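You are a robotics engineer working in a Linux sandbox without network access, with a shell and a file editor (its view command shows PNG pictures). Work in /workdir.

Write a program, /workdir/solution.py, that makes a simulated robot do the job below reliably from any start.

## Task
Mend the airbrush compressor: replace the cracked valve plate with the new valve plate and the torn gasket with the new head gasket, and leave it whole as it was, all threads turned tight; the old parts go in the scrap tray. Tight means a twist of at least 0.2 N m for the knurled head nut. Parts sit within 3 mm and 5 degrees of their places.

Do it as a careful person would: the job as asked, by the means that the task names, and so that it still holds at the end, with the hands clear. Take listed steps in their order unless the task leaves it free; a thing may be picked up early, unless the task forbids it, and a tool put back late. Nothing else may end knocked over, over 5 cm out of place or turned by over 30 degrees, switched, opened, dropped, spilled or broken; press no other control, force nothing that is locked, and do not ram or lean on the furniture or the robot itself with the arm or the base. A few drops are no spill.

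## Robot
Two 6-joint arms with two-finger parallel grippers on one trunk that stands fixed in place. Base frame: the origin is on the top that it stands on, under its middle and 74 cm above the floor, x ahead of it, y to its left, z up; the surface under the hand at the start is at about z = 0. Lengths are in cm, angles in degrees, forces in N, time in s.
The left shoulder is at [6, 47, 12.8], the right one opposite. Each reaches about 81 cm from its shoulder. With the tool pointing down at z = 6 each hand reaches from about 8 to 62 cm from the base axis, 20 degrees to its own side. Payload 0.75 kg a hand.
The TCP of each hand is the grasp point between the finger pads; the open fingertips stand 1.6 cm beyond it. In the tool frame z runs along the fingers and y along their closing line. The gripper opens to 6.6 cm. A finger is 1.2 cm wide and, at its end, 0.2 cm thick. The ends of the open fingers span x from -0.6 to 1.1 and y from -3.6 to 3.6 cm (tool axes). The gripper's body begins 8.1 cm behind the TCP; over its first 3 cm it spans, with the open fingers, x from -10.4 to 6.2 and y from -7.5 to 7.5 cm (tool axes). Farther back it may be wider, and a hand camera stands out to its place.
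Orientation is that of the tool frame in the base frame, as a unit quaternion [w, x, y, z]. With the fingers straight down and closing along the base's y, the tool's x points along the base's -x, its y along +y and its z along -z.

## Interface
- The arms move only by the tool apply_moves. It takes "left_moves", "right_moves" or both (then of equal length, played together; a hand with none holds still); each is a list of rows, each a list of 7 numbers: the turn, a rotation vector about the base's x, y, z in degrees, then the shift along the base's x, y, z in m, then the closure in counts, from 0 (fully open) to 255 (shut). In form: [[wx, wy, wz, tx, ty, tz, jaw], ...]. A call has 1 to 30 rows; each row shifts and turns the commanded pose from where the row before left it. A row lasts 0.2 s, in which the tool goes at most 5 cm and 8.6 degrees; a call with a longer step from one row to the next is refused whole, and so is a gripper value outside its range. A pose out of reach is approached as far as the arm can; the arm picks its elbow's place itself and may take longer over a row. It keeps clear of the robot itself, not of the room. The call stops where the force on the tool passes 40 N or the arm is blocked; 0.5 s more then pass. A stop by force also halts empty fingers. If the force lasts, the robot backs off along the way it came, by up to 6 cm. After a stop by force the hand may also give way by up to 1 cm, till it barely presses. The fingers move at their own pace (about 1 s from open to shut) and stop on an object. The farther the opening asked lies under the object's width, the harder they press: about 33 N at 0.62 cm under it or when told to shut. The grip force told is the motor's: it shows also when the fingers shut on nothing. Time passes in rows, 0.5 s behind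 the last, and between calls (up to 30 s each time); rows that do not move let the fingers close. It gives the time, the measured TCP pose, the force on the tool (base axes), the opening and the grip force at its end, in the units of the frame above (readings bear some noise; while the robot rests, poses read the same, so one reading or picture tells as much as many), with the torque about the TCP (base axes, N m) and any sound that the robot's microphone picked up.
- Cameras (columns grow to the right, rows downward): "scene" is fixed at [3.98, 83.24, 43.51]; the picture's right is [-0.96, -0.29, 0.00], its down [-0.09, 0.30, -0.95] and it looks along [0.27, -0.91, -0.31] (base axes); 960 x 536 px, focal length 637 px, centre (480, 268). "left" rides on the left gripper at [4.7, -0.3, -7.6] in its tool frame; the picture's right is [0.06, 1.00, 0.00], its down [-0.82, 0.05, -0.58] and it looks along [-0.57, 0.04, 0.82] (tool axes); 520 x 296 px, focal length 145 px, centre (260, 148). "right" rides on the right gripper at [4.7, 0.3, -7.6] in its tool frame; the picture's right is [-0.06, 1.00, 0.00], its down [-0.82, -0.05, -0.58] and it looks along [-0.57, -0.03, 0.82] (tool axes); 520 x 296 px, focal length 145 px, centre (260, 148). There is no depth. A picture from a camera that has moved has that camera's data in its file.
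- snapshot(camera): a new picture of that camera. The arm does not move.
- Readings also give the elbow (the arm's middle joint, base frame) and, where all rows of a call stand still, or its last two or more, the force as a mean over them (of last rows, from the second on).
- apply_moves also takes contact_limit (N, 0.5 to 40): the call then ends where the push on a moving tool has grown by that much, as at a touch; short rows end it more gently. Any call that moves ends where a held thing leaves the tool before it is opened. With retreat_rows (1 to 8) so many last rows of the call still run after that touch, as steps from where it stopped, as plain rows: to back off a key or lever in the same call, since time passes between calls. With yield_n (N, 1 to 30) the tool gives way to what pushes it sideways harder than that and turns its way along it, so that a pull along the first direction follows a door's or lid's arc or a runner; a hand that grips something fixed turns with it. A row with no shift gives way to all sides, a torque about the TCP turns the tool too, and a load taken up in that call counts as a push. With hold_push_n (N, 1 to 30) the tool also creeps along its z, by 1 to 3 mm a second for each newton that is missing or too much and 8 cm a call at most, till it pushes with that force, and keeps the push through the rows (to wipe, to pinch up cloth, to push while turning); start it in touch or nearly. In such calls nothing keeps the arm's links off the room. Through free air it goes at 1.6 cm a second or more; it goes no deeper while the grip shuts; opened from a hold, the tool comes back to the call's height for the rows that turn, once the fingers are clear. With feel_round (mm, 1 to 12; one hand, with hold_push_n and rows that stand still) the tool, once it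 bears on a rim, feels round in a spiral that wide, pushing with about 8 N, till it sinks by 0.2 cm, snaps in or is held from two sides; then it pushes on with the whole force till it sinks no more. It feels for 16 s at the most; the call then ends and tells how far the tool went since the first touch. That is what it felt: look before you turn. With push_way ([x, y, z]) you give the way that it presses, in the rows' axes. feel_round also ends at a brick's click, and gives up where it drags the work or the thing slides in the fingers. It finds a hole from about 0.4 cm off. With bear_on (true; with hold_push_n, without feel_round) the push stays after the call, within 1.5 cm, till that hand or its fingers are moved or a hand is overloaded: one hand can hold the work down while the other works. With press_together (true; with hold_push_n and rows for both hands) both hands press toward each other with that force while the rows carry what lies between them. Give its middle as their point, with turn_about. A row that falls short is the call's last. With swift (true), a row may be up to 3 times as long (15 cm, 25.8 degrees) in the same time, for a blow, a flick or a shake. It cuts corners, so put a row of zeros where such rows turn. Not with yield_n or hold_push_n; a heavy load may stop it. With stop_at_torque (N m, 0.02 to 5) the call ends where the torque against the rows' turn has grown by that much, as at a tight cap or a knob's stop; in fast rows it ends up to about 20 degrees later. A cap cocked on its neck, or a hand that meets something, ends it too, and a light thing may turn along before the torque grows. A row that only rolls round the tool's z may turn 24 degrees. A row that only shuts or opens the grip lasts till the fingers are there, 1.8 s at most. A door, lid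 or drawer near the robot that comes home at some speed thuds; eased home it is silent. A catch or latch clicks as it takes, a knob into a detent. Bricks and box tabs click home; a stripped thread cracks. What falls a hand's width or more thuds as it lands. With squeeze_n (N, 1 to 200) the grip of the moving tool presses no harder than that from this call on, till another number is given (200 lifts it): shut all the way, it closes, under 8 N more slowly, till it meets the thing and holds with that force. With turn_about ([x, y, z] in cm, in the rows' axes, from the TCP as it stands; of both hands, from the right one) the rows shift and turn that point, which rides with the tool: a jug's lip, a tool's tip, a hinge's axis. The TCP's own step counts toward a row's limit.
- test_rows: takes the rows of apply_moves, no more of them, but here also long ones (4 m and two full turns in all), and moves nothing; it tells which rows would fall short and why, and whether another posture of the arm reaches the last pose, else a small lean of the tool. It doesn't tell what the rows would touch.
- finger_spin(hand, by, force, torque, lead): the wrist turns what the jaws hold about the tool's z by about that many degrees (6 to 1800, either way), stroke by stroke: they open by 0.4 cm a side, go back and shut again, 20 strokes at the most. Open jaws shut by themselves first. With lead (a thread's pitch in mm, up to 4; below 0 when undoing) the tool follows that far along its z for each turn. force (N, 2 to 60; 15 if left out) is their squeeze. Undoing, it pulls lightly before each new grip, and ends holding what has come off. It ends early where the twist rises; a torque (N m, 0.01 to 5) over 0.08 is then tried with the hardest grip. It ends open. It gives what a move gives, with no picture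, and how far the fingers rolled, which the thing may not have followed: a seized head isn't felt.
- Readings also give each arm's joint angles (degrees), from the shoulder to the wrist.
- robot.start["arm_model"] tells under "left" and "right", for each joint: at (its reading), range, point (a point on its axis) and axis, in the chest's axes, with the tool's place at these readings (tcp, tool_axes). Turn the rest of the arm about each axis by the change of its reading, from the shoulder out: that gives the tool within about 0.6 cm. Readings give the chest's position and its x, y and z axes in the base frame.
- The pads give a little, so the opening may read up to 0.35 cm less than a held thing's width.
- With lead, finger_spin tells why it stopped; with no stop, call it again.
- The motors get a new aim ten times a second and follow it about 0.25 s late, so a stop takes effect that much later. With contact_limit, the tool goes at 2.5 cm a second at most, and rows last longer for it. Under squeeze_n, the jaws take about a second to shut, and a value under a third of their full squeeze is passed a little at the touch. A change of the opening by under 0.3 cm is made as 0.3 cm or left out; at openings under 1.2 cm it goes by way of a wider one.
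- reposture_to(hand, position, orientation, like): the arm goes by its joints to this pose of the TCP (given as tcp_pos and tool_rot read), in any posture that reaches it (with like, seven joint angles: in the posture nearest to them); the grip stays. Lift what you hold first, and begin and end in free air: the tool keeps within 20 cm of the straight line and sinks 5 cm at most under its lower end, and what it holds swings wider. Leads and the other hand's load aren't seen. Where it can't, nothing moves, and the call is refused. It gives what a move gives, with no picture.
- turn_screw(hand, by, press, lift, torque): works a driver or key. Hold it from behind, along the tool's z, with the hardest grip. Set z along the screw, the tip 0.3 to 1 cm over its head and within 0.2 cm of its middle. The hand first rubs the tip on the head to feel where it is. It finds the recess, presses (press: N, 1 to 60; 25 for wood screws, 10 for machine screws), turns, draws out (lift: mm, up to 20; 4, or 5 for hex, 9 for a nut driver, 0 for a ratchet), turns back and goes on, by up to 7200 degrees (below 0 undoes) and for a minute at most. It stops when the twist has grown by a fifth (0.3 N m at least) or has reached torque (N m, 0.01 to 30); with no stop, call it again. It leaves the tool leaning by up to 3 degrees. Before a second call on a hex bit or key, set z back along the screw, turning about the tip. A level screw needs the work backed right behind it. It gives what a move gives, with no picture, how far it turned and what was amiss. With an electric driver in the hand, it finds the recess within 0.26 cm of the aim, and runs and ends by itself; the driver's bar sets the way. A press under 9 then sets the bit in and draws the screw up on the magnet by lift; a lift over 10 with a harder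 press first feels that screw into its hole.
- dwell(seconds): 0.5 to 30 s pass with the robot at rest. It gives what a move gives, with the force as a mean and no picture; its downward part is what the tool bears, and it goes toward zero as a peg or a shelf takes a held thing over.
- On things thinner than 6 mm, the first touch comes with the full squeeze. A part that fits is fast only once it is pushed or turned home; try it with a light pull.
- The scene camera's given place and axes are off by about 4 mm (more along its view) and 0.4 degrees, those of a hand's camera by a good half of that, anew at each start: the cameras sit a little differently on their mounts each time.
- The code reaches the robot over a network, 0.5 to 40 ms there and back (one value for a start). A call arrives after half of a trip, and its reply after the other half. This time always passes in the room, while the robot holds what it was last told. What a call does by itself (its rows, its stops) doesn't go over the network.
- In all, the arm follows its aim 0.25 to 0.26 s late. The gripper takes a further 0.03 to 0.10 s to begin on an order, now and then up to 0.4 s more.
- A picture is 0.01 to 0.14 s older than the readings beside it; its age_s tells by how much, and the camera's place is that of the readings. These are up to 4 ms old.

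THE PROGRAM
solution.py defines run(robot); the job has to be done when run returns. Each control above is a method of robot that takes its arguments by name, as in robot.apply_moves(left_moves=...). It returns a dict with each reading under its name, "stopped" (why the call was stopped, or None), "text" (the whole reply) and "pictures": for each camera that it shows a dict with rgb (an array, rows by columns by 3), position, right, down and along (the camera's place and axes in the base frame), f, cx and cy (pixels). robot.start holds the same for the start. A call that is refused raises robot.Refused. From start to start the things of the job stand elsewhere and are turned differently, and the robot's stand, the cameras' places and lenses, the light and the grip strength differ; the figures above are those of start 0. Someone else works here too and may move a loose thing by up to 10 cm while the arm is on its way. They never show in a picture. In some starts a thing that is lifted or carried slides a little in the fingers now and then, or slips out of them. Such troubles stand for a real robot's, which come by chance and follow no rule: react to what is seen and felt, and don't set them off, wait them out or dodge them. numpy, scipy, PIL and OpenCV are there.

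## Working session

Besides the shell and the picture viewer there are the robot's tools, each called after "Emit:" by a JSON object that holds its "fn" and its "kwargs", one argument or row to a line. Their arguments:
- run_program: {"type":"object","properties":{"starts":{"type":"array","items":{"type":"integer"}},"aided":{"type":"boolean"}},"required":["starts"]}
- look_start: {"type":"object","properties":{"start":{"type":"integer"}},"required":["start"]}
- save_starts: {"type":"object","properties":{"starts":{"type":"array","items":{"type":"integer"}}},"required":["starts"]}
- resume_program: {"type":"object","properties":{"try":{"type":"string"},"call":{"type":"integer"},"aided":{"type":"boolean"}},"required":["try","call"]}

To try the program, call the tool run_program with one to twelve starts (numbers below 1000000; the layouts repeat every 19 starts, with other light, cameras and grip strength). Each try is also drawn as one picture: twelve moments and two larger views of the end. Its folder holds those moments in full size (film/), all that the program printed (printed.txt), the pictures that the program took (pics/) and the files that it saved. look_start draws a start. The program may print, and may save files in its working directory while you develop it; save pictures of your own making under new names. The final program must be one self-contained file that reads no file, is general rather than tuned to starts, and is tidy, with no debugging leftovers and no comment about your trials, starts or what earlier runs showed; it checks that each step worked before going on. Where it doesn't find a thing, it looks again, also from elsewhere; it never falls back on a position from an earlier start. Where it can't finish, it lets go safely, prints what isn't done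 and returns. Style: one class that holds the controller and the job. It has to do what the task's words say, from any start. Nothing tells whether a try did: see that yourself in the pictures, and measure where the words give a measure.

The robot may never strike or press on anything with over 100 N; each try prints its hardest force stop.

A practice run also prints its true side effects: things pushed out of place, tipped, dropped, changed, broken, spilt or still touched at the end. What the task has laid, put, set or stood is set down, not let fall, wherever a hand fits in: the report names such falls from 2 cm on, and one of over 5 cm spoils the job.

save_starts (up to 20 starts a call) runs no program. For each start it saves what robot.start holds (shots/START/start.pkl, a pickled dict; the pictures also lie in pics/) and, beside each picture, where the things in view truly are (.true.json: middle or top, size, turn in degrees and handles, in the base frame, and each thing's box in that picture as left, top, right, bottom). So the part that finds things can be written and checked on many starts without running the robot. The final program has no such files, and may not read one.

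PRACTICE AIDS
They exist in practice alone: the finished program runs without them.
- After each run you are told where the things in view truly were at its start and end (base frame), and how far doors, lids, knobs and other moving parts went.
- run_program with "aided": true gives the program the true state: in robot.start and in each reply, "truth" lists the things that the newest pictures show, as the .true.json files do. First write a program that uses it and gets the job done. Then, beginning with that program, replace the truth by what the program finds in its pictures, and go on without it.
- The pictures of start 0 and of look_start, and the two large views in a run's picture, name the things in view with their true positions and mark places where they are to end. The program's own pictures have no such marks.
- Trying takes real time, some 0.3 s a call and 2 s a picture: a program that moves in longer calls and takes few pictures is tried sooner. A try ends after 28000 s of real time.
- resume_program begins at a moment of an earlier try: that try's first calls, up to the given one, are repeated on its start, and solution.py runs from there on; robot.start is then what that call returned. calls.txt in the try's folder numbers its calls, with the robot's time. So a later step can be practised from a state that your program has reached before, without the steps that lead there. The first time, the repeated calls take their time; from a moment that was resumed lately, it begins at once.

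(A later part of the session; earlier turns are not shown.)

```bash
cd /workdir; ls; ls w runs; wc -l w/core.py; sed -n 1,420p w/core.py
```

```text
dev
lay.py
m.png
m1.png
m2.png
m3.png
pics
runs
shots
solution.py
start0
w
runs:
002_start0
003_start0
004_start0
005_start0
006_start0
007_start0
008_start0
009_start1
009_start2
009_start3
009_start5
010_start0
011_start0
012_start0
013_start0
014_start0
014_start3
014_start8
014_start9
015_start3
015_start9
016_start3
017_start0
017_start13
018_start0
018_start13
018_start9
019_start0
019_start13
019_start15
019_start4
019_start7
019_start9

w:
calls.py
core.py
mk.py
off.py
rp.py
t1.py
t2.py
t3.py
t4.py
t5.py
t6.py
t7.py
t8.py
tail.py
1209 w/core.py
"""Mends the airbrush compressor: fits the new valve plate and head gasket and scraps the old ones.

Everything is found in the hand cameras' pictures by fitting shape models to colour edges. Each
sight of the compressor also refines the arms' joint offsets and the cameras' mounts.
Lengths are in cm and angles in degrees; a pose is a 4 x 4 matrix. A part's frame lies in the
middle of its underside, the compressor's on the table under its head, with x along the studs' line.
"""
from collections import namedtuple

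import cv2
import numpy as np
from numpy.linalg import inv, norm
from scipy.spatial.transform import Rotation

HANDS = ('left', 'right')
JOINTS = [0, 1, 3, 4, 5, 6]                 # the readings that belong to real joints
SHOULDER = {'left': np.array([6, 47, 12.8]), 'right': np.array([6, -47, 12.8])}
REACH, WRIST, FINGERTIP, OPEN = 59.5, 20., 1.6, 6.6
DOWN = np.diag([-1., 1, -1, 1])             # the tool pointing down, its camera looking along x

STUD, STUD_TIP = 3.1, 19.                   # the studs' distance from the middle, and their height
THREAD, PITCH = .6, .1                      # how far a nut is screwed down, and how far by each turn
TOUCH = 8.5                                 # N of upward force beyond all friction
TIGHT = .4                                  # N m that the nuts are given

# seat: height on the compressor; along: place on the studs' line; spare: left below the fingertips
Part = namedtuple('Part', 'length width height colour seat along spare', defaults=(0, 0, 0))
PARTS = {
    'cracked plate': Part(8.8, 5., .8, 'soot', 11.8),
    'valve plate': Part(8.8, 5., .8, 'metal', 11.8),
    'torn gasket': Part(9.4, 5.8, .5, 'rust', 12.6, 0, -.15),
    'head gasket': Part(9.4, 5.8, .5, 'green', 12.6, 0, -.15),
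    'cylinder head': Part(8.8, 5.2, 2.2, 'metal', 13.1, 0, .5),
    'head cover': Part(9.2, 5.6, 1., 'dark', 15.3, 0, .1),
    'first sleeve': Part(1.6, 1.6, 1.2, 'grey', 16.3, -STUD, .2),
    'second sleeve': Part(1.6, 1.6, 1.2, 'grey', 16.3, STUD, .2),
    'first nut': Part(2.6, 2.6, 1.3, 'brass', 17.5, -STUD, .15),
    'second nut': Part(2.6, 2.6, 1.3, 'brass', 17.5, STUD, .15),
    'scrap tray': Part(19., 15., 2.5, 'red'),
}
SPARES = ('valve plate', 'head gasket')
SCRAP = ('torn gasket', 'cracked plate')
COVERS = ('head cover', 'cylinder head')
SLEEVES = ('first sleeve', 'second sleeve')
NUTS = ('first nut', 'second nut')

# log red/green and its spread, log blue/green and its spread, range of log brightness over the table's
COLOURS = {
    'table': (-.21, .06, -.15, .06, -.9, .35), 'dark': (0, .07, .01, .07, -3, -.45),
    'metal': (0, .06, 0, .06, -.6, .6), 'grey': (0, .06, 0, .06, -1.1, .6),
    'black': (0, .2, 0, .2, -4, -1.5), 'blue': (-.42, .2, .4, .16, -1.6, 0),
    'brass': (.22, .12, -1.1, .4, -1, .5), 'green': (-.75, .2, -.4, .1, -.5, .5),
    'rust': (.4, .1, -.22, .08, -1.3, -.3), 'soot': (.17, .08, -.17, .08, -1.2, -.25),
    'red': (.9, .25, -.05, .1, -1.5, 0),
}
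# Shapes of unknown colour: a 'hole' has edges, a 'mirror' only backs those of others, a 'mask' hides them.
SHADES = [*COLOURS, 'hole', 'mirror', 'mask']
TABLE, MIRROR, MASK = (SHADES.index(shade) for shade in ('table', 'mirror', 'mask'))
MATCH, SURE = .36, .58                      # share of a model's edges borne out: at least, and beyond doubt

GAMMA, NEAR = 2.2, 1
CELL = .5
GRID = np.stack(np.meshgrid(np.arange(0, 47, CELL), np.arange(-46, 46, CELL), [0.]), -1)[:, :, 0]


def pose(place=(0, 0, 0), turn=(0, 0, 0)):
    """The pose with that place and rotation vector."""
    matrix = np.eye(4)
    matrix[:3, :3] = cv2.Rodrigues(np.radians(np.asarray(turn, float)))[0]
    matrix[:3, 3] = place
    return matrix


def flat(x, y, yaw=0, z=0):
    return pose((x, y, z), (0, 0, yaw))


def raised(matrix, by):
    return pose((0, 0, by)) @ matrix


def turn_of(matrix):
    return Rotation.from_matrix(matrix[:3, :3]).as_rotvec(degrees=True)


def twist_of(matrix):
    return np.r_[matrix[:3, 3], turn_of(matrix)]


def bearing(vector):
    return np.degrees(np.arctan2(vector[1], vector[0]))


def tilt_of(matrix):
    return np.degrees(np.arccos(np.clip(matrix[2, 2], -1, 1)))


def wrap(angle, span=360):
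    return (angle + span / 2) % span - span / 2


def moved(matrix, points):
    return np.asarray(points) @ matrix[:3, :3].T + matrix[:3, 3]


def lattice(xs, ys, zs):
    return np.array([[x, y, z] for x in xs for y in ys for z in zs], float)


def box(x0, x1, y0, y1, z0, z1, rounding=0):
    """The corners of a box."""
    corners = lattice((x0 + rounding, x1 - rounding), (y0 + rounding, y1 - rounding), (z0 + rounding, z1 - rounding))
    if not rounding:
        return corners
    ways = np.array([[i, j, 3 - i - j] for i in range(4) for j in range(4 - i)], float)
    ways *= rounding / norm(ways, axis=1, keepdims=True)
    return (corners[:, None] + lattice(*[(-1, 1)] * 3)[:, None] * ways).reshape(-1, 3)


def rod(axis, a, b, radius, low, high, low_rounding=0, high_rounding=0):
    """The corners of a cylinder along 'x', 'y' or 'z' whose other two coordinates are a and b."""
    around = np.linspace(0, 2 * np.pi, 32, endpoint=False)
    rings = []
    for end, way, rounding in ((low, 1, low_rounding), (high, -1, high_rounding)):
        for angle in np.radians([0, 30, 60, 90] if rounding else [0]):
            r, level = radius - rounding * (1 - np.sin(angle)), end + way * rounding * (1 - np.cos(angle))
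            rings.append(np.c_[a + r * np.cos(around), b + r * np.sin(around), np.full(32, level)])
    return np.vstack(rings)[:, {'x': [2, 0, 1], 'y': [0, 2, 1], 'z': [0, 1, 2]}[axis]]


# A shape is a convex body: (corners, shade, layer). Higher layers hide lower ones.
BODY = [
    (box(-7.43, -4.59, -6.04, 6.04, 1.4, 1.61), 'dark', 3),
    (box(10.68, 13.52, -6.04, 6.04, 1.4, 1.61), 'dark', 3),
    (rod('x', 0, 5.93, 2.06, -14.3, -11.23, .3, .3), 'metal', 9),
    (rod('x', 0, 5.93, 3.98, -10.28, -4.62, .55), 'dark', 9),
    (box(-4.57, 4.3, -4.17, 4.17, 1.78, 9.88, .61), 'blue', 9),
    (rod('x', 0, 5.93, 4.46, 4.4, 11.59), 'blue', 9),
    (rod('x', 0, 5.93, 4.59, 11.59, 14.23, 0, .66), 'dark', 9),
    (box(7.87, 10.63, -7.53, -4.77, 6.15, 8.41), 'metal', 9),
    (rod('z', 9.25, -6.15, 1.05, 8.41, 10.05), 'dark', 9),
    (rod('y', 9.25, 7.38, 1.66, -9.03, -7.57), 'dark', 9),
    (rod('z', 0, 0, 2.6, 9.6, 11.4), 'mask', 11),
]


class Mender:
    """The controller and the job.

    A LookupError means that a thing is not where it was taken to be, and the step is begun anew;
    a RuntimeError ends the job.
    """

    def __init__(self, robot):
        self.robot = robot
        self.reading = robot.start
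        self.links = {hand: self.arm_links(hand) for hand in HANDS}
        self.aim = {hand: self.read_pose(hand) for hand in HANDS}      # the commanded poses
        self.jaw = {hand: 0 for hand in HANDS}
        # For each arm six joint offsets and its camera's shift and turn; then the compressor's x, y and yaw.
        self.state = np.zeros(27)
        self.spread = np.diag(np.r_[([2.5] * 6 + [.3] * 6) * 2, 50, 50, 90] ** 2)
        self.located = False
        # What bears each thing ('table', 'compressor' or a hand), and the thing's pose in that frame.
        self.things = {name: ('compressor', self.seat(name)) for name in SCRAP + COVERS + SLEEVES + NUTS}
        self.free = np.zeros(GRID.shape[:2], bool)                     # where the table was last seen bare

    # ---------------------------------------------------------------- where things are

    @staticmethod
    def is_round(name):
        return name in SLEEVES + NUTS

    @staticmethod
    def seat(name):
        return pose((PARTS[name].along, 0, PARTS[name].seat))

    def frame(self, bearer):
        if bearer in HANDS:
            return self.tool(bearer)
        return flat(*self.state[24:]) if bearer == 'compressor' else np.eye(4)

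    def where(self, name):
        if name == 'compressor':
            return self.frame(name)
        bearer, place = self.things[name]
        return self.frame(bearer) @ place

    def note(self, name, bearer, place):
        self.things[name] = (bearer, inv(self.frame(bearer)) @ place)

    def borne_by(self, bearer):
        return [name for name in self.things if self.things[name][0] == bearer]

    # ---------------------------------------------------------------- the arms' geometry

    def arm_links(self, hand):
        model, chest = self.reading['arm_model'][hand], np.array(self.reading['chest position'])
        axes = np.array(model['axis'], float)[JOINTS]
        tool = pose(np.array(model['tcp']) + chest, turn_of(np.array(model['tool_axes']).T))
        return (np.array(model['at'])[JOINTS], np.array(model['point'])[JOINTS] + chest,
                axes / norm(axes, axis=1, keepdims=True), tool)

    def forward(self, hand, joints):
        """The tool's pose at these joint angles, and how it shifts and turns by a degree of each joint."""
        zero, points, axes, tool = self.links[hand]
        chain, pivots, ways = np.eye(4), [], []
        for angle, point, axis in zip(joints - zero, points, axes):
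            pivots.append(moved(chain, point))
            ways.append(chain[:3, :3] @ axis)
            chain = chain @ pose(point, axis * angle) @ pose(-point)
        chain = chain @ tool
        return chain, np.c_[np.radians(np.cross(ways, chain[:3, 3] - pivots)), ways].T

    def inverse(self, hand, goal, joints):
        """The joint angles for a tool pose, from angles nearby."""
        for _ in range(4):
            now, slopes = self.forward(hand, joints)
            miss = np.r_[goal[:3, 3] - now[:3, 3], turn_of(goal @ inv(now))]
            joints = joints + np.clip(np.linalg.solve(slopes.T @ slopes + 1e-4 * np.eye(6), slopes.T @ miss), -20, 20)
        return joints

    def displacement(self, hand, joints, by):
        """How the hand is displaced when its joints stand by that much off these angles."""
        return self.forward(hand, joints + by)[0] @ inv(self.forward(hand, joints)[0])

    @staticmethod
    def share(hand):
        """The entries of the state that hold an arm's errors."""
        return np.arange(12) + 12 * HANDS.index(hand)

    def joints(self, hand):
        return np.array(self.reading[hand + '_joint angles'], float)[JOINTS]

    def read_pose(self, hand):
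        w, x, y, z = self.reading[hand + '_tool_rot']
        return pose(self.reading[hand + '_tcp_pos'], Rotation.from_quat([x, y, z, w]).as_rotvec(degrees=True))

    def tool(self, hand):
        """Where the tool truly is."""
        return self.displacement(hand, self.joints(hand), self.state[self.share(hand)[:6]]) @ self.read_pose(hand)

    def camera(self, picture, state=None):
        """Where the camera truly was."""
        errors = (self.state if state is None else state)[self.share(picture['hand'])]
        return (self.displacement(picture['hand'], picture['joints'], errors[:6]) @ picture['pose']
                @ pose(errors[6:9], errors[9:]))

    def learn(self, picture, seen, weights):
        """Refines the state by a sight of the compressor (a Kalman filter). False if the sight cannot be right."""
        noise = 2 * inv(weights + 1e-4 * np.eye(6)) + np.diag([.015] * 3 + [.06] * 3) ** 2
        used = np.r_[self.share(picture['hand']), 24:27]

        def miss(state):
            return twist_of(inv(seen) @ inv(self.camera(picture, state)) @ flat(*state[24:]))

        for shifted in ((.01, .01, .03), (5, 5, 15)):
            spread, state = self.spread.copy(), self.state
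            spread[used, used] += np.r_[[.07] * 6, [0] * 6, shifted] ** 2
            for _ in range(4):
                base, slopes = miss(state), np.zeros((6, 27))
                for index in used:
                    slopes[:, index] = (miss(state + .01 * np.eye(27)[index]) - base) / .01
                surprise = -base - slopes @ (self.state - state)
                trust = inv(slopes @ spread @ slopes.T + noise)
                gain = spread @ slopes.T @ trust
                state = self.state + gain @ surprise
            if surprise @ trust @ surprise < 45:
                spread -= gain @ slopes @ spread
                self.state, self.spread = state, (spread + spread.T) / 2
                return True
        return False

    # ---------------------------------------------------------------- shape models

    def part_shapes(self, name):
        part = PARTS[name]
        x, y, z = part.length / 2, part.width / 2, part.height
        if name == 'scrap tray':
            return [(box(-x, x, -y, y, 0, z), part.colour, .1)]
        if name in NUTS:
            shapes = [(rod('z', 0, 0, 1.28, 0, z, .1, .1), part.colour, z)]
        elif name in SLEEVES:
            shapes = [(rod('z', 0, 0, x, 0, z), 'mirror', z), (rod('z', 0, 0, x, z, z), part.colour, z + .01)]
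        else:
            marks = [(rod('z', along, 0, .38, z, z), 'hole') for along in (-STUD, STUD)]
            if name.endswith('gasket'):
                marks.append((rod('z', 0, 0, 1.66, z, z), 'hole'))
            if name.endswith('plate'):
                marks += [(box(-1.2, 1.2, side - .33, side + .33, z, z), 'blue' if name in SPARES else 'dark')
                          for side in (-.77, .77)]
            return [(box(-x, x, -y, y, 0, z), part.colour, z)] + [(*mark, z + .01) for mark in marks]
        if name not in self.borne_by('compressor'):
            shapes.append((rod('z', 0, 0, .32, z, z), 'black', z + .02))
        return shapes

    def compressor_shapes(self, without=None):
        fitted = self.borne_by('compressor')
        top = {name: self.things[name][1][2, 3] + PARTS[name].height for name in fitted}
        uppermost = max((name for name in fitted if not self.is_round(name)), key=top.get, default=None)
        shapes = BODY + [(box(-4.12, 4.12, -2.21, 2.21, 11.4, 11.8), 'mask' if fitted else 'metal', 11.8)]
        if not fitted:
            shapes.append((rod('z', 0, 0, 1.64, 11.8, 11.8), 'soot', 11.81))
        for name in fitted:
            if name != without:
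                place, bare = self.things[name][1], self.is_round(name) or name == uppermost
                shapes += [(moved(place, corners), shade if bare else 'mask', layer + place[2, 3])
                           for corners, shade, layer in self.part_shapes(name)]
        for along in (-STUD, STUD):
            foot = max([11.8] + [top[name] for name in fitted if PARTS[name].along in (0, along)])
            if foot < 17.2:
                shapes.append((rod('z', along, 0, .22, foot, 17.2), 'mask', 17.2))
            if foot < STUD_TIP - .1:
                shapes.append((rod('z', along, 0, .29, max(foot, 17.2), STUD_TIP, 0, .1), 'metal', STUD_TIP))
        return shapes

    @staticmethod
    def finger_shapes(opening):
        finger = np.array([[-.7, 0, 1.7], [1.2, 0, 1.7], [-.7, .4, 1.7], [1.2, .4, 1.7], [-1.3, -.1, -5],
                           [2, -.1, -5], [-1.3, 4, -4], [2.2, 4, -3.2], [2.2, 9, -4.6]]) + [0, opening / 2, 0]
        return [(corners, 'mask', 99) for corners in (finger, finger * [1, -1, 1], box(-6, 2, -9, 9, -7, -5.5))]

    def scenery(self, picture, without=None):
        """All that is known to be there but the one thing, as shapes in the camera's frame."""
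        groups = [(self.where(name), self.part_shapes(name)) for name in self.things
                  if name != without and self.things[name][0] != 'compressor']
        if self.located and without != 'compressor':
            groups.append((self.where('compressor'), self.compressor_shapes(without)))
        camera = self.camera(picture)
        groups.append((camera @ inv(self.mount(picture)), self.finger_shapes(picture['opening'])))
        return [(moved(inv(camera) @ place, corners), shade, layer + place[2, 3])
                for place, shapes in groups for corners, shade, layer in shapes]

    def mount(self, picture):
        """The camera's pose in the tool's frame."""
        errors = self.state[self.share(picture['hand'])]
        return picture['mount'] @ pose(errors[6:9], errors[9:])

    # ---------------------------------------------------------------- pictures

    def look(self, hand):
        """Takes a picture with a hand's camera."""
        picture = self.develop(hand, self.robot.snapshot(camera=hand)['pictures'][hand])
        if self.located:
            self.chart(picture)
        return picture

    def develop(self, hand, shot):
        """Rates each pixel for each shade, with the table's colour as the white balance."""
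        logs = np.log(cv2.GaussianBlur(shot['rgb'].astype('f4'), (0, 0), .6) + 8)
        tints = np.stack([logs[..., 0] - logs[..., 1], logs[..., 2] - logs[..., 1], logs[..., 1]], -1)
        table = tints[((tints > [-.4, -.33, 4.4]) & (tints < [-.1, -.03, 6])).all(-1)]
        if len(table) > 2000:
            tints += [-.21, -.15, 0] - np.median(table, 0)
        else:
            tints -= [0, 0, 5.17]
        red, blue, light = np.moveaxis(tints, -1, 0)
        likeness = []
        for mid_red, red_spread, mid_blue, blue_spread, darkest, lightest in COLOURS.values():
            distance = (((red - mid_red) / red_spread) ** 2 + ((blue - mid_blue) / blue_spread) ** 2
                        + ((light - np.clip(light, darkest, lightest)) / .15) ** 2)
            likeness.append(1 / (1 + (distance / 5) ** 2))
        likeness += [np.zeros_like(light)] * (len(SHADES) - len(COLOURS))
        place = pose(shot['position'], turn_of(np.stack([shot['right'], shot['down'], shot['along']], 1)))
        return dict(hand=hand, joints=self.joints(hand), pose=place, mount=inv(self.read_pose(hand)) @ place,
                    opening=self.reading[hand + '_grip_width'], rgb=shot['rgb'].astype('f4'),
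                    likeness=np.stack(likeness, -1), focal=shot['f'], centre=np.array([shot['cx'], shot['cy']]) - .5)

    @staticmethod
    def project(picture, points):
        return points[..., :2] / np.maximum(points[..., 2:], .3) * picture['focal'] + picture['centre']

    @staticmethod
    def sample(image, pixels, blend=cv2.INTER_LINEAR):
        pixels = pixels.astype('f4')
        return cv2.remap(image, pixels[..., 0], pixels[..., 1], blend)

    def paint(self, picture, shapes):
        """Which shape shows at each half pixel (-1 for none), each shape's outline, and its rank from the back."""
        canvas = np.full(2 * np.array(picture['rgb'].shape[:2]), -1, np.int32)
        order = sorted(range(len(shapes)), key=lambda k: (shapes[k][2], -norm(shapes[k][0].mean(0))))
        outlines = {}
        for k in order:
            corners = shapes[k][0]
            if corners[:, 2].max() > .5:
                pixels = self.project(picture, corners)
                hull = cv2.convexHull(pixels.astype('f4'), returnPoints=False)[:, 0]
                cv2.fillConvexPoly(canvas, np.round(pixels[hull] * 32 + 8).astype('i4'), k, shift=4)
                outlines[k] = corners[hull], pixels[hull]
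        return canvas, outlines, np.r_[np.argsort(order), -1]

    def hidden(self, picture, shapes, border):
        """The pixels that these shapes hide, with a border."""
        covered = (self.paint(picture, shapes)[0][::2, ::2] >= 0).astype('u1')
        return cv2.dilate(covered, np.ones((2 * border + 1,) * 2, 'u1'))

    def edges(self, picture, model, seen, others):
        """Samples along the model's visible edges: points, pixels, outward normals, inner and outer shade."""
        shapes = [(moved(seen, corners), shade, layer) for corners, shade, layer in model] + others
        shades = np.array([SHADES.index(shape[1]) for shape in shapes] + [TABLE])
        canvas, outlines, rank = self.paint(picture, shapes)
        samples = [np.zeros((0, 8))]
        for k, (corners, pixels) in outlines.items():
            sides = np.roll(pixels, -1, 0) - pixels
            lengths = norm(sides, axis=1)
            ends = np.r_[0, np.cumsum(lengths)]
            if k >= len(model) or shades[k] >= MIRROR or corners[:, 2].min() < .5 or ends[-1] < 15:
                continue
            count = max(12, int(ends[-1] / 3))
            along = (np.arange(count) + .5) * ends[-1] / count
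            side = np.searchsorted(ends, along) - 1
            part = ((along - ends[side]) / lengths[side])[:, None]
            first, second = corners[side], np.roll(corners, -1, 0)[side]
            deep = part * first[:, 2:] / (part * first[:, 2:] + (1 - part) * second[:, 2:])
            samples.append(np.c_[first + deep * (second - first), pixels[side] + part * sides[side],
                                 sides[side, ::-1] * [1, -1] / lengths[side, None], np.full(count, k)])
        samples = np.vstack(samples)
        samples = samples[((samples[:, 3:5] > 3) & (samples[:, 3:5] < np.array(canvas.shape[::-1]) / 2 - 4)).all(1)]
        points, pixels, normals, owner = samples[:, :3], samples[:, 3:5], samples[:, 5:7], samples[:, 7].astype(int)
        inner, outer = (canvas[tuple(np.round((pixels + step * normals) * 2 + .5).astype(int).T[::-1])]
```

```bash
cd /workdir; sed -n 420,830p w/core.py
```

```text
        inner, outer = (canvas[tuple(np.round((pixels + step * normals) * 2 + .5).astype(int).T[::-1])]
                        for step in (-1, 1.5))
        shown = ((inner == owner) & (rank[outer] < rank[owner])
                 & (shades[outer] != shades[owner]) & (shades[outer] != MASK))
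        return moved(inv(seen), points[shown]), pixels[shown], normals[shown], shades[owner[shown]], shades[outer[shown]]

    @staticmethod
    def agreement(picture, pixels, normals, inner, outer, gap=2.):
        """How well the colours on both sides of edges are those expected, from 0 to 1."""
        likeness = picture['likeness']
        last = np.array(likeness.shape[1::-1]) - 1
        within, beyond = (np.moveaxis(np.clip(np.round(pixels + step * normals).astype(int), 0, last), -1, 0)[::-1]
                          for step in (-gap, gap))
        return (.6 * np.maximum(likeness[(*within, inner)] - likeness[(*beyond, inner)], 0)
                + .4 * np.maximum(likeness[(*beyond, outer)] - likeness[(*within, outer)], 0))

    def slide(self, picture, model, seen, others, span):
        """Shifts a model across the picture to where it agrees best. Returns the agreement and the new pose."""
        _, pixels, normals, inner, outer = self.edges(picture, model, seen, others)
        if len(pixels) < 10:
            return 0, seen
        shifts = lattice(range(-span, span + 1, 2), range(-span, span + 1, 2), [0])[:, :2]
        scores = self.agreement(picture, pixels + shifts[:, None], normals, inner, outer, 2.5).mean(1)
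        old, new = (np.r_[pixels.mean(0) + shift - picture['centre'], picture['focal']]
                    for shift in (0, shifts[scores.argmax()]))
        return scores.max(), pose(turn=np.degrees(np.cross(old, new) / norm(old) / norm(new))) @ seen

    def trace(self, picture, pixels, normals, inner, outer, span):
        """The best real edge across each expected one, and its weight."""
        steps = np.arange(-span - 1.5, span + 1.51, .25)
        line = pixels[:, None] + steps[:, None] * normals[:, None]
        aside = .8 * normals[:, None, ::-1] * [1, -1]
        colours = sum(self.sample(picture['rgb'], line + k * aside, cv2.INTER_CUBIC) for k in (-1, 0, 1)) / 3
        contrast, steps, line = norm(colours[:, 8:] - colours[:, :-8], axis=2), steps[4:-4], line[:, 4:-4]
        peak = np.zeros_like(contrast)
        peak[:, 1:-1] = (contrast[:, 1:-1] >= contrast[:, 2:]) & (contrast[:, 1:-1] > contrast[:, :-2])
        merit = peak * np.minimum(contrast / 40, 1) * (
            self.agreement(picture, line, normals[:, None], inner[:, None], outer[:, None]) + .1)
        best, rows = (merit * np.exp(-.5 * (steps / span) ** 2)).argmax(1), np.arange(len(pixels))
        weight = np.minimum(1.6 * merit[rows, best], 1) * (contrast[rows, best] > 12)
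        light = np.maximum(colours, 0) ** GAMMA         # the lens blurs light, so edges lie where that changes most
        contrast = norm(light[:, 8:] - light[:, :-8], axis=2)
        best = np.clip((contrast * (abs(np.arange(len(steps)) - best[:, None]) <= NEAR)).argmax(1), 1, len(steps) - 2)
        before, at, after = (contrast[rows, best + k] for k in (-1, 0, 1))
        offset = steps[best] + .25 * np.clip(.5 * (before - after) / np.minimum(before - 2 * at + after, -1e-6), -1, 1)
        return pixels + offset[:, None] * normals, weight

    def fit(self, picture, model, seen, others, expected, leeway):
        """Fits a model to the picture's edges. Returns the match, its pose in the camera and that pose's weights."""
        prior = np.diag(1 / np.square(leeway))
        for span in (np.clip(.7 * picture['focal'] / norm(seen[:3, 3]), 6, 10), 5, 3, 2, 1.5, 1.5):
            points, pixels, normals, inner, outer = self.edges(picture, model, seen, others)
            if len(points) < 10:
                return 0, seen, None
            found, merit = self.trace(picture, pixels, normals, inner, outer, span)
            for _ in range(3):
                now = moved(seen, points)
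                miss = ((self.project(picture, now) - found) * normals).sum(1)
                slopes = np.c_[normals, -(normals * now[:, :2]).sum(1) / now[:, 2]] * picture['focal'] / now[:, 2:]
                slopes = slopes @ seen[:3, :3]
                slopes = np.c_[slopes, np.radians(np.cross(points, slopes))]
                weight = merit / (1 + (miss / (.3 * span)) ** 2)
                weights = slopes.T @ (slopes * weight[:, None])
                step = -np.linalg.solve(weights + prior,
                                        slopes.T @ (weight * miss) + prior @ twist_of(inv(expected) @ seen))
                seen = seen @ pose(step[:3], step[3:])
        return weight.sum() / (len(weight) + 4), seen, weights

    def leeway(self, name):
        """How far a thing's shift and turn may be off what is expected, along its own axes."""
        if name == 'compressor':
            return 2, 2, 2, 3, 3, 8
        if name == 'scrap tray':
            return 3, 3, .2, .2, .2, 10
        if self.things[name][0] in HANDS:
            return (.5, .15, .1, .5, 1, .3) if self.is_round(name) else (1, .15, .5, 1, 6, 1.5)
        return (2, 2, .2, .3, .3, .3) if self.is_round(name) else (2, 2, 1, 1.5, 1.5, 10)

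    def best_fit(self, picture, name, guesses, span):
        """The best fit of a thing near any of these poses."""
        if not guesses:
            return 0, None, None
        camera, others = self.camera(picture), self.scenery(picture, name)
        if name == 'compressor':
            model = self.compressor_shapes()
        else:
            model = [(corners, shade, layer + guesses[0][2, 3]) for corners, shade, layer in self.part_shapes(name)]
        guesses = [inv(camera) @ guess for guess in guesses]
        best = self.fit(picture, model, guesses[0], others, guesses[0], self.leeway(name))
        for scales in ((1,), (.88, 1.1))[:1 if name == 'scrap tray' else 2]:
            if best[0] < SURE:
                starts = [(*self.slide(picture, model, pose(guess[:3, 3] * (scale - 1)) @ guess, others, span), guess)
                          for guess in guesses for scale in scales]
                for _, start, guess in sorted(starts, key=lambda start: -start[0])[:3]:
                    best = max(best, self.fit(picture, model, start, others, guess, self.leeway(name)),
                               key=lambda result: result[0])
        return best

    def sight(self, picture, name, span=10):
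        """Fits a thing near where it is expected, and notes its pose if it is there."""
        match, seen, weights = self.best_fit(picture, name, [self.where(name)], span)
        return match > MATCH and self.accept(picture, name, seen, weights)

    def accept(self, picture, name, seen, weights):
        place = self.camera(picture) @ seen
        if name == 'scrap tray':
            place = flat(*place[:2, 3], bearing(place[:, 0]))
        if name != 'compressor':
            self.note(name, self.things[name][0], place)
            return True
        if not self.located:
            self.state[24:] = *place[:2, 3], bearing(place[:, 0])
        self.state[26] = bearing(place[:, 0]) + wrap(self.state[26] - bearing(place[:, 0]))
        learnt = self.learn(picture, seen, weights)
        self.located |= learnt
        return learnt

    def candidates(self, picture, name, marks, near, radius):
        """How fully the picture shows these marks (shade, height, x, length, width), and at which poses on the table."""
        camera = self.camera(picture)
        shown = 1 - self.hidden(picture, self.scenery(picture, name), 1)
        cell = max(.2, marks[0][4] / 12)
        steps = np.arange(-radius, radius, cell)
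        plane = np.stack(np.meshgrid(near[0] + steps, near[1] + steps, [0]), -1)[:, :, 0]
        yaws = np.arange(0, 360 if len(marks) > 1 else 180, 180 if self.is_round(name) else 10)
        scores = np.zeros((len(yaws), len(steps), len(steps)), 'f4')
        for shade, height, x, length, width in marks:
            chart = self.sample((picture['likeness'][..., SHADES.index(shade)] * shown).astype('f4'),
                                self.project(picture, moved(inv(camera), plane + [0, 0, height])))
            half = int((abs(x) + np.hypot(length, width) / 2) / cell) + 5
            offsets = np.stack(np.meshgrid(*[np.arange(-half, half + 1) * cell] * 2), -1)
            for score, yaw in zip(scores, yaws):
                beyond = (abs(offsets @ flat(0, 0, yaw)[:2, :2] - [x, 0]) - [length / 2, width / 2]).max(-1)
                within, ring = beyond < -cell / 2, (beyond > cell) & (beyond < 4 * cell)
                score += cv2.filter2D(chart, -1, (within / within.sum() - ring / ring.sum()) / len(marks),
                                      borderType=cv2.BORDER_CONSTANT)
        score = scores.max(0) * (norm(plane[..., :2] - camera[:2, 3], axis=-1) < 1.6 * camera[2, 3])
        peaks = np.argwhere((score > .12) & (score == cv2.dilate(score, np.ones((13, 13), 'u1'))))
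        peaks = sorted(map(tuple, peaks), key=lambda peak: -score[peak])[:4]
        return score.max(), [flat(*plane[peak][:2], yaws[scores[(..., *peak)].argmax()]) for peak in peaks]

    def search(self, pictures, name, near=(28, 0), radius=48):
        """Looks for a thing anywhere on the table within that distance of a point, and notes its best match."""
        before = self.things.get(name)
        if name == 'compressor':
            marks = [('blue', 8, 8, 7, 8.5), ('dark', 8, -7.5, 5.5, 7.5), ('metal', 7, -12.8, 3, 4)]
            marks += [(PARTS[part].colour, PARTS[part].seat + PARTS[part].height, PARTS[part].along, *PARTS[part][:2])
                      for part in self.borne_by(name) if part in NUTS]
        else:
            marks = [(PARTS[name].colour, PARTS[name].height, 0, *PARTS[name][:2])]
            yaw = bearing(self.where(name if before else 'compressor')[:, 0])
            alike = 90 if before and name == 'scrap tray' else 180      # of look-alike turns the least is taken
            self.things[name] = ('table', np.eye(4))
        fits = []
        for picture in pictures:
            score, guesses = self.candidates(picture, name, marks, near, radius)
            if name == 'compressor':
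                guesses = [guess @ flat(0, 0, turn) for guess in guesses for turn in (-16, -8, 0, 8, 16)]
            else:
                guesses = [flat(*guess[:2, 3], yaw + wrap(bearing(guess[:, 0]) - yaw, alike)) for guess in guesses]
            match, seen, weights = self.best_fit(picture, name, guesses, 14 if name == 'compressor' else 4)
            if match > MATCH:
                fits.append((match * score, picture, name, seen, weights))
        if fits:
            return self.accept(*max(fits, key=lambda fit: fit[0])[1:])
        self.things.pop(name, None)
        if before:
            self.things[name] = before
        return False

    def chart(self, picture):
        """Notes where the picture shows bare table and where not."""
        camera = self.camera(picture)
        pixels = self.project(picture, moved(inv(camera), GRID))
        shown = self.sample(1 - self.hidden(picture, self.scenery(picture), 5), pixels, cv2.INTER_NEAREST) > 0
        shown &= norm(GRID[..., :2] - camera[:2, 3], axis=-1) < 1.3 * camera[2, 3]
        bare = self.sample(cv2.medianBlur(picture['likeness'][..., TABLE].astype('f4'), 5), pixels) > .3
        self.free[shown] = bare[shown]

    # ---------------------------------------------------------------- moving

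    def play(self, hand, poses, stride=8.4, **options):
        """Leads the commanded pose through these poses. Returns why the arm stopped, if it did."""
        aim, rows, aims = self.aim[hand], [], []
        for goal in poses:
            shift, turn = goal[:3, 3] - aim[:3, 3], turn_of(goal @ inv(aim))
            count = int(max(norm(shift) / 4.8, norm(turn) / stride)) + 1
            shift, turn = np.round(shift / count, 2), np.round(turn / count, 2)
            for _ in range(count):
                aim = pose(aim[:3, 3] + shift, turn) @ pose(-aim[:3, 3]) @ aim
                aims.append(aim)
                rows.append([*turn.tolist(), *(shift / 100).tolist(), self.jaw[hand]])
        stopped = None
        while rows and not stopped:
            self.reading = self.robot.apply_moves(**{hand + '_moves': rows[:30]}, **options)
            stopped = self.reading['stopped']
            self.aim[hand] = self.read_pose(hand) if stopped else aims[:30][-1]
            rows, aims = rows[30:], aims[30:]
            for name in self.borne_by(hand):
                if not self.grips(hand, name):
                    self.note(name, 'table', flat(*self.where(name)[:2, 3], bearing(self.where(name)[:, 0])))
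                    raise LookupError(f'the {name} has slipped out of the fingers')
        return stopped

    def grips(self, hand, name):
        return abs(self.reading[hand + '_grip_width'] - PARTS[name].width + .1) < .45

    def set_opening(self, hand, width):
        self.jaw[hand] = int(round(255 * np.clip(1 - width / OPEN, 0, 1)))

    def open_to(self, hand, width):
        self.set_opening(hand, width)
        self.play(hand, [self.aim[hand]])

    def shut(self, hand, name, squeeze=200):
        self.set_opening(hand, 0)
        self.play(hand, [self.aim[hand]], squeeze_n=squeeze)
        if not self.grips(hand, name):
            self.play(hand, [self.aim[hand]] * 3)
        if not self.grips(hand, name):
            raise LookupError(f'the fingers did not shut on the {name}')

    @staticmethod
    def arm_line(hand, tool):
        """From the shoulder to the wrist."""
        return tool[:3, 3] - WRIST * tool[:3, 2] - SHOULDER[hand]

    def reachable(self, hand, tool):
        """The tool leant outward about its TCP as far as the arm needs to reach it."""
        for _ in range(60):
            line = self.arm_line(hand, tool)
            if norm(line) <= REACH + .1:
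                break
            tool = pose(tool[:3, 3], .5 * np.cross(line, [0, 0, 1]) / norm(line[:2])) @ pose(-tool[:3, 3]) @ tool
        return tool

    @staticmethod
    def stance(hand, tool):
        """A tool pose as x, y, z, its lean about x and y, and its yaw off the arm's bearing."""
        lean = np.cross([0, 0, -1], tool[:3, 2])
        lean *= tilt_of(tool @ DOWN) / max(norm(lean), 1e-9)
        yaw = bearing((pose(turn=-lean) @ tool @ DOWN)[:, 0]) - bearing(tool[:3, 3] - SHOULDER[hand])
        return np.r_[tool[:3, 3], lean[:2], wrap(yaw)]

    @staticmethod
    def from_stance(hand, stance):
        yaw = stance[5] + bearing(np.subtract(stance[:3], SHOULDER[hand]))
        return pose(stance[:3], (*stance[3:5], 0)) @ flat(0, 0, yaw) @ DOWN

    def wrist_yaw(self, hand):
        """The last joint's angle, counter-clockwise from above."""
        return self.joints(hand)[5] * (1 if hand == 'left' else -1)

    def obstacles(self, without=()):
        """Upright blocks: the way into their frame, their lower and upper x and y, and their top."""
        blocks = [(np.eye(4), (-5.5, -5.5), (5.5, 5.5), 9), (np.eye(4), (-20, -4), (2.5, 4), 18)]    # the trunk
        if self.located:
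            frame = inv(self.where('compressor'))
            blocks += [(frame, (-4.8, -3), (4.8, 3), STUD_TIP + .1), (frame, (-14.4, -5), (14.4, 5), 10.6),
                       (frame, (7, -9.2), (11.5, 0), 10.2)]
        for name in self.borne_by('table'):
            if name not in without:
                place, half = self.where(name), np.array(PARTS[name][:2]) / 2
                blocks.append((inv(place), -half, half, place[2, 3] + PARTS[name].height))
        return blocks

    def hand_points(self, hand, tool, opening, carrying=True):
        """Points on the underside of the fingers, the hand, the forearm and what is held."""
        half = opening / 2
        points = [lattice((-.7, 1.2), (-half - out, half + out), (z,)) for out, z in ((.3, 1.6), (2, -1.2), (4, -4))]
        points.append(lattice(np.linspace(-10.4, 6.2, 5), np.linspace(-7.5, 7.5, 5), (-7.8,)))
        for name in self.borne_by(hand) * carrying:
            x, y = np.array(PARTS[name][:2]) / 2
            points.append(moved(self.things[name][1], lattice((-x, 0, x), (-y, y), (0,))))
        forearm = SHOULDER[hand] + np.linspace(.5, 1, 9)[:, None] * self.arm_line(hand, tool) - [0, 0, 4]
        return np.vstack([moved(tool, np.vstack(points)), forearm])

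    @staticmethod
    def intrusion(points, blocks, margin):
        """How far the points have to rise to be over all blocks that they come that near."""
        depth = -np.inf
        for frame, low, high, top in blocks:
            within = moved(frame, points)[:, :2]
            within = ((within > np.subtract(low, margin)) & (within < np.add(high, margin))).all(1)
            depth = max(depth, top - points[within, 2].min(initial=np.inf))
        return depth

    def travel(self, hand, goal):
        """Goes to a true tool pose: straight up, over all that is in the way, and straight down."""
        start, end = self.stance(hand, self.tool(hand)), self.stance(hand, goal)
        start[5] = self.wrist_yaw(hand) + wrap(start[5] - self.wrist_yaw(hand))
        way = end - start
        path = np.linspace(start, end, int(max(norm(way[:3]) / 2.8, norm(way[3:]) / 7)) + 2)
        blocks = self.obstacles() + [(np.eye(4), (-99, -99), (99, 99), 2.6)]
        needed = []
        for stance in path:
            points = self.hand_points(hand, self.from_stance(hand, stance), self.reading[hand + '_grip_width'])
            needed.append(stance[2] + max(0, self.intrusion(points, blocks, 2.5) + 1.7))
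        path[:, 2] = (needed - 1.2 * norm(path[:, None, :2] - path[:, :2], axis=2)).max(1)
        rise, fall = (np.linspace(a, b, int(abs(a[2] - b[2]) / 2) + 2) for a, b in ((start, path[0]), (path[-1], end)))
        joints, aims = self.joints(hand), []
        for stance in (*rise[1:-1], *path[int(path[0, 2] < start[2] + .5):], *fall[1:]):
            tool = self.reachable(hand, self.from_stance(hand, stance))
            joints = self.inverse(hand, tool, joints)
            aims.append(self.command_for(hand, tool, joints))
        stopped = self.play(hand, aims)
        miss = twist_of(inv(tool) @ self.tool(hand))
        if not stopped and (norm(miss[:3]) > 2 or norm(miss[3:]) > 2):     # the command is not where it was reckoned
            self.aim[hand] = self.command_for(hand, self.tool(hand), self.joints(hand))
            stopped = self.play(hand, aims[-1:]) if norm(miss[:3]) < 5 else 'out of reach'
        if stopped:
            raise LookupError(f'the {hand} arm did not arrive ({stopped})')

    def command_for(self, hand, tool, joints):
        """The command under which the arm, with its errors and its sag, comes to rest at a true tool pose."""
        sag = np.array([0, -.026 * norm(self.arm_line(hand, tool)[:2]), -.35, 0, 0, 0])
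        return self.displacement(hand, joints, sag - self.state[self.share(hand)[:6]]) @ tool

    def reposture(self, hand, goal):
        """Goes by the joints, in free air; afterwards the commanded pose is known exactly."""
        x, y, z, w = Rotation.from_matrix(goal[:3, :3]).as_quat().tolist()
        self.reading = self.robot.reposture_to(hand=hand, position=goal[:3, 3].tolist(), orientation=[w, x, y, z],
                                               like=[float(angle) for angle in self.reading[hand + '_joint angles']])
        self.aim[hand] = goal

    def nudge(self, hand, goal, rise, slack=0., lean=True):
        """One step: shifts the command up or down and toward the upright line through the goal.

        With slack the hand is guided by something, and sideways errors up to that size are let be.
        """
        now, aim = self.tool(hand), self.aim[hand]
        goal = self.reachable(hand, raised(goal, now[2, 3] + rise - goal[2, 3]))
        miss, turn = np.r_[goal[:2, 3] - now[:2, 3], 0], turn_of(goal @ inv(now))
        if slack:
            shift = .4 * miss * max(0, 1 - slack / max(norm(miss), 1e-9))
        else:
            # The waist only turns once its command leads by its dead band.
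            line = self.arm_line(hand, self.read_pose(hand))
            side = np.cross([0, 0, 1], line) / norm(line[:2])
            side *= np.sign(miss @ side)
            lead = (self.arm_line(hand, aim) - line) @ side
            shift = .7 * miss + side * max(0, .0042 * norm(line[:2]) - lead) * (miss @ side > .04)
        spin = (turn @ now[:3, 2]) * now[:3, 2]
        turn = .6 * spin * (norm(spin) > .3 + 10 * slack) + .7 * (turn - spin) * (norm(turn - spin) > (.5 if lean else 1.5))
        aim = pose(aim[:3, 3] + shift + [0, 0, rise], turn) @ pose(-aim[:3, 3]) @ aim
        return self.play(hand, [aim, aim])

    def lower(self, hand, goal, until, longest=1., slack=0., lean=True):
        """Comes down on a tool pose until it is that far above it, or bears on something. Returns the height."""
        lowest, idle = np.inf, 0
        while True:
            height = self.tool(hand)[2, 3] - goal[2, 3]
            if height < lowest - .06:
                lowest, idle = height, 0
            if height < until + .07:
                return height
            if idle > (.5 if height < .3 else 1.2) or self.reading[hand + '_wrist_force'][2] > TOUCH:
                self.play(hand, [raised(self.aim[hand], idle + .1)])
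                return height
            step = np.clip(.45 * (height - max(until, 0)), .15, longest)
            if self.nudge(hand, goal, -step, slack, lean and height - max(until, 0) > .5):
                return height
            idle += step

    def lift(self, hand, by, slack=0.):
        """Rises straight up. False if something holds the hand down."""
        goal = self.tool(hand)
        highest, idle = -np.inf, 0
        while True:
            height = self.tool(hand)[2, 3] - goal[2, 3]
            if height > highest + .15:
                highest, idle = height, 0
            if height > by - .3:
                return True
            if idle > 2 or self.nudge(hand, goal, .7, slack, False):
                return False
            idle += .7

    def stand_aside(self, hand):
        rest = self.from_stance(hand, (30, .94 * SHOULDER[hand][1], 28, 0, 0, 0))
        if norm(self.tool(hand)[:3, 3] - rest[:3, 3]) > 5:
            self.travel(hand, rest)

    def take_turn(self, hand):
        """Makes room for a hand."""
        self.stand_aside(HANDS[1 - HANDS.index(hand)])

    @staticmethod
    def nearest(place):
        """The hands, the nearer one first."""
        return sorted(HANDS, key=lambda hand: norm(place[:2, 3] - SHOULDER[hand][:2]))

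    # ---------------------------------------------------------------- finding things

    @staticmethod
    def outlooks(hand):
        """Tool poses from which a hand's camera sees its half of the table."""
        side = np.sign(SHOULDER[hand][1])
        return [pose((x, y * side, 31), (0, lean, 0)) @ DOWN for x, y, lean in ((22, 26, 18), (25, 20, 0), (38, 20, 0))]

    def views(self, hand, place, height, yaws):
        """Pictures of a place from above it, or from as near as the hand gets."""
        line = place[:2, 3] - SHOULDER[hand][:2]
        span = np.sqrt((REACH - 1) ** 2 - (height + WRIST - SHOULDER[hand][2]) ** 2)
        spot = SHOULDER[hand][:2] + line * np.clip(norm(line) - 2, 18, span) / norm(line)
        self.take_turn(hand)
        for yaw in yaws:
            self.travel(hand, self.from_stance(hand, (*spot, height, 0, 0, yaw)))
            yield self.look(hand)

    def survey(self):
```

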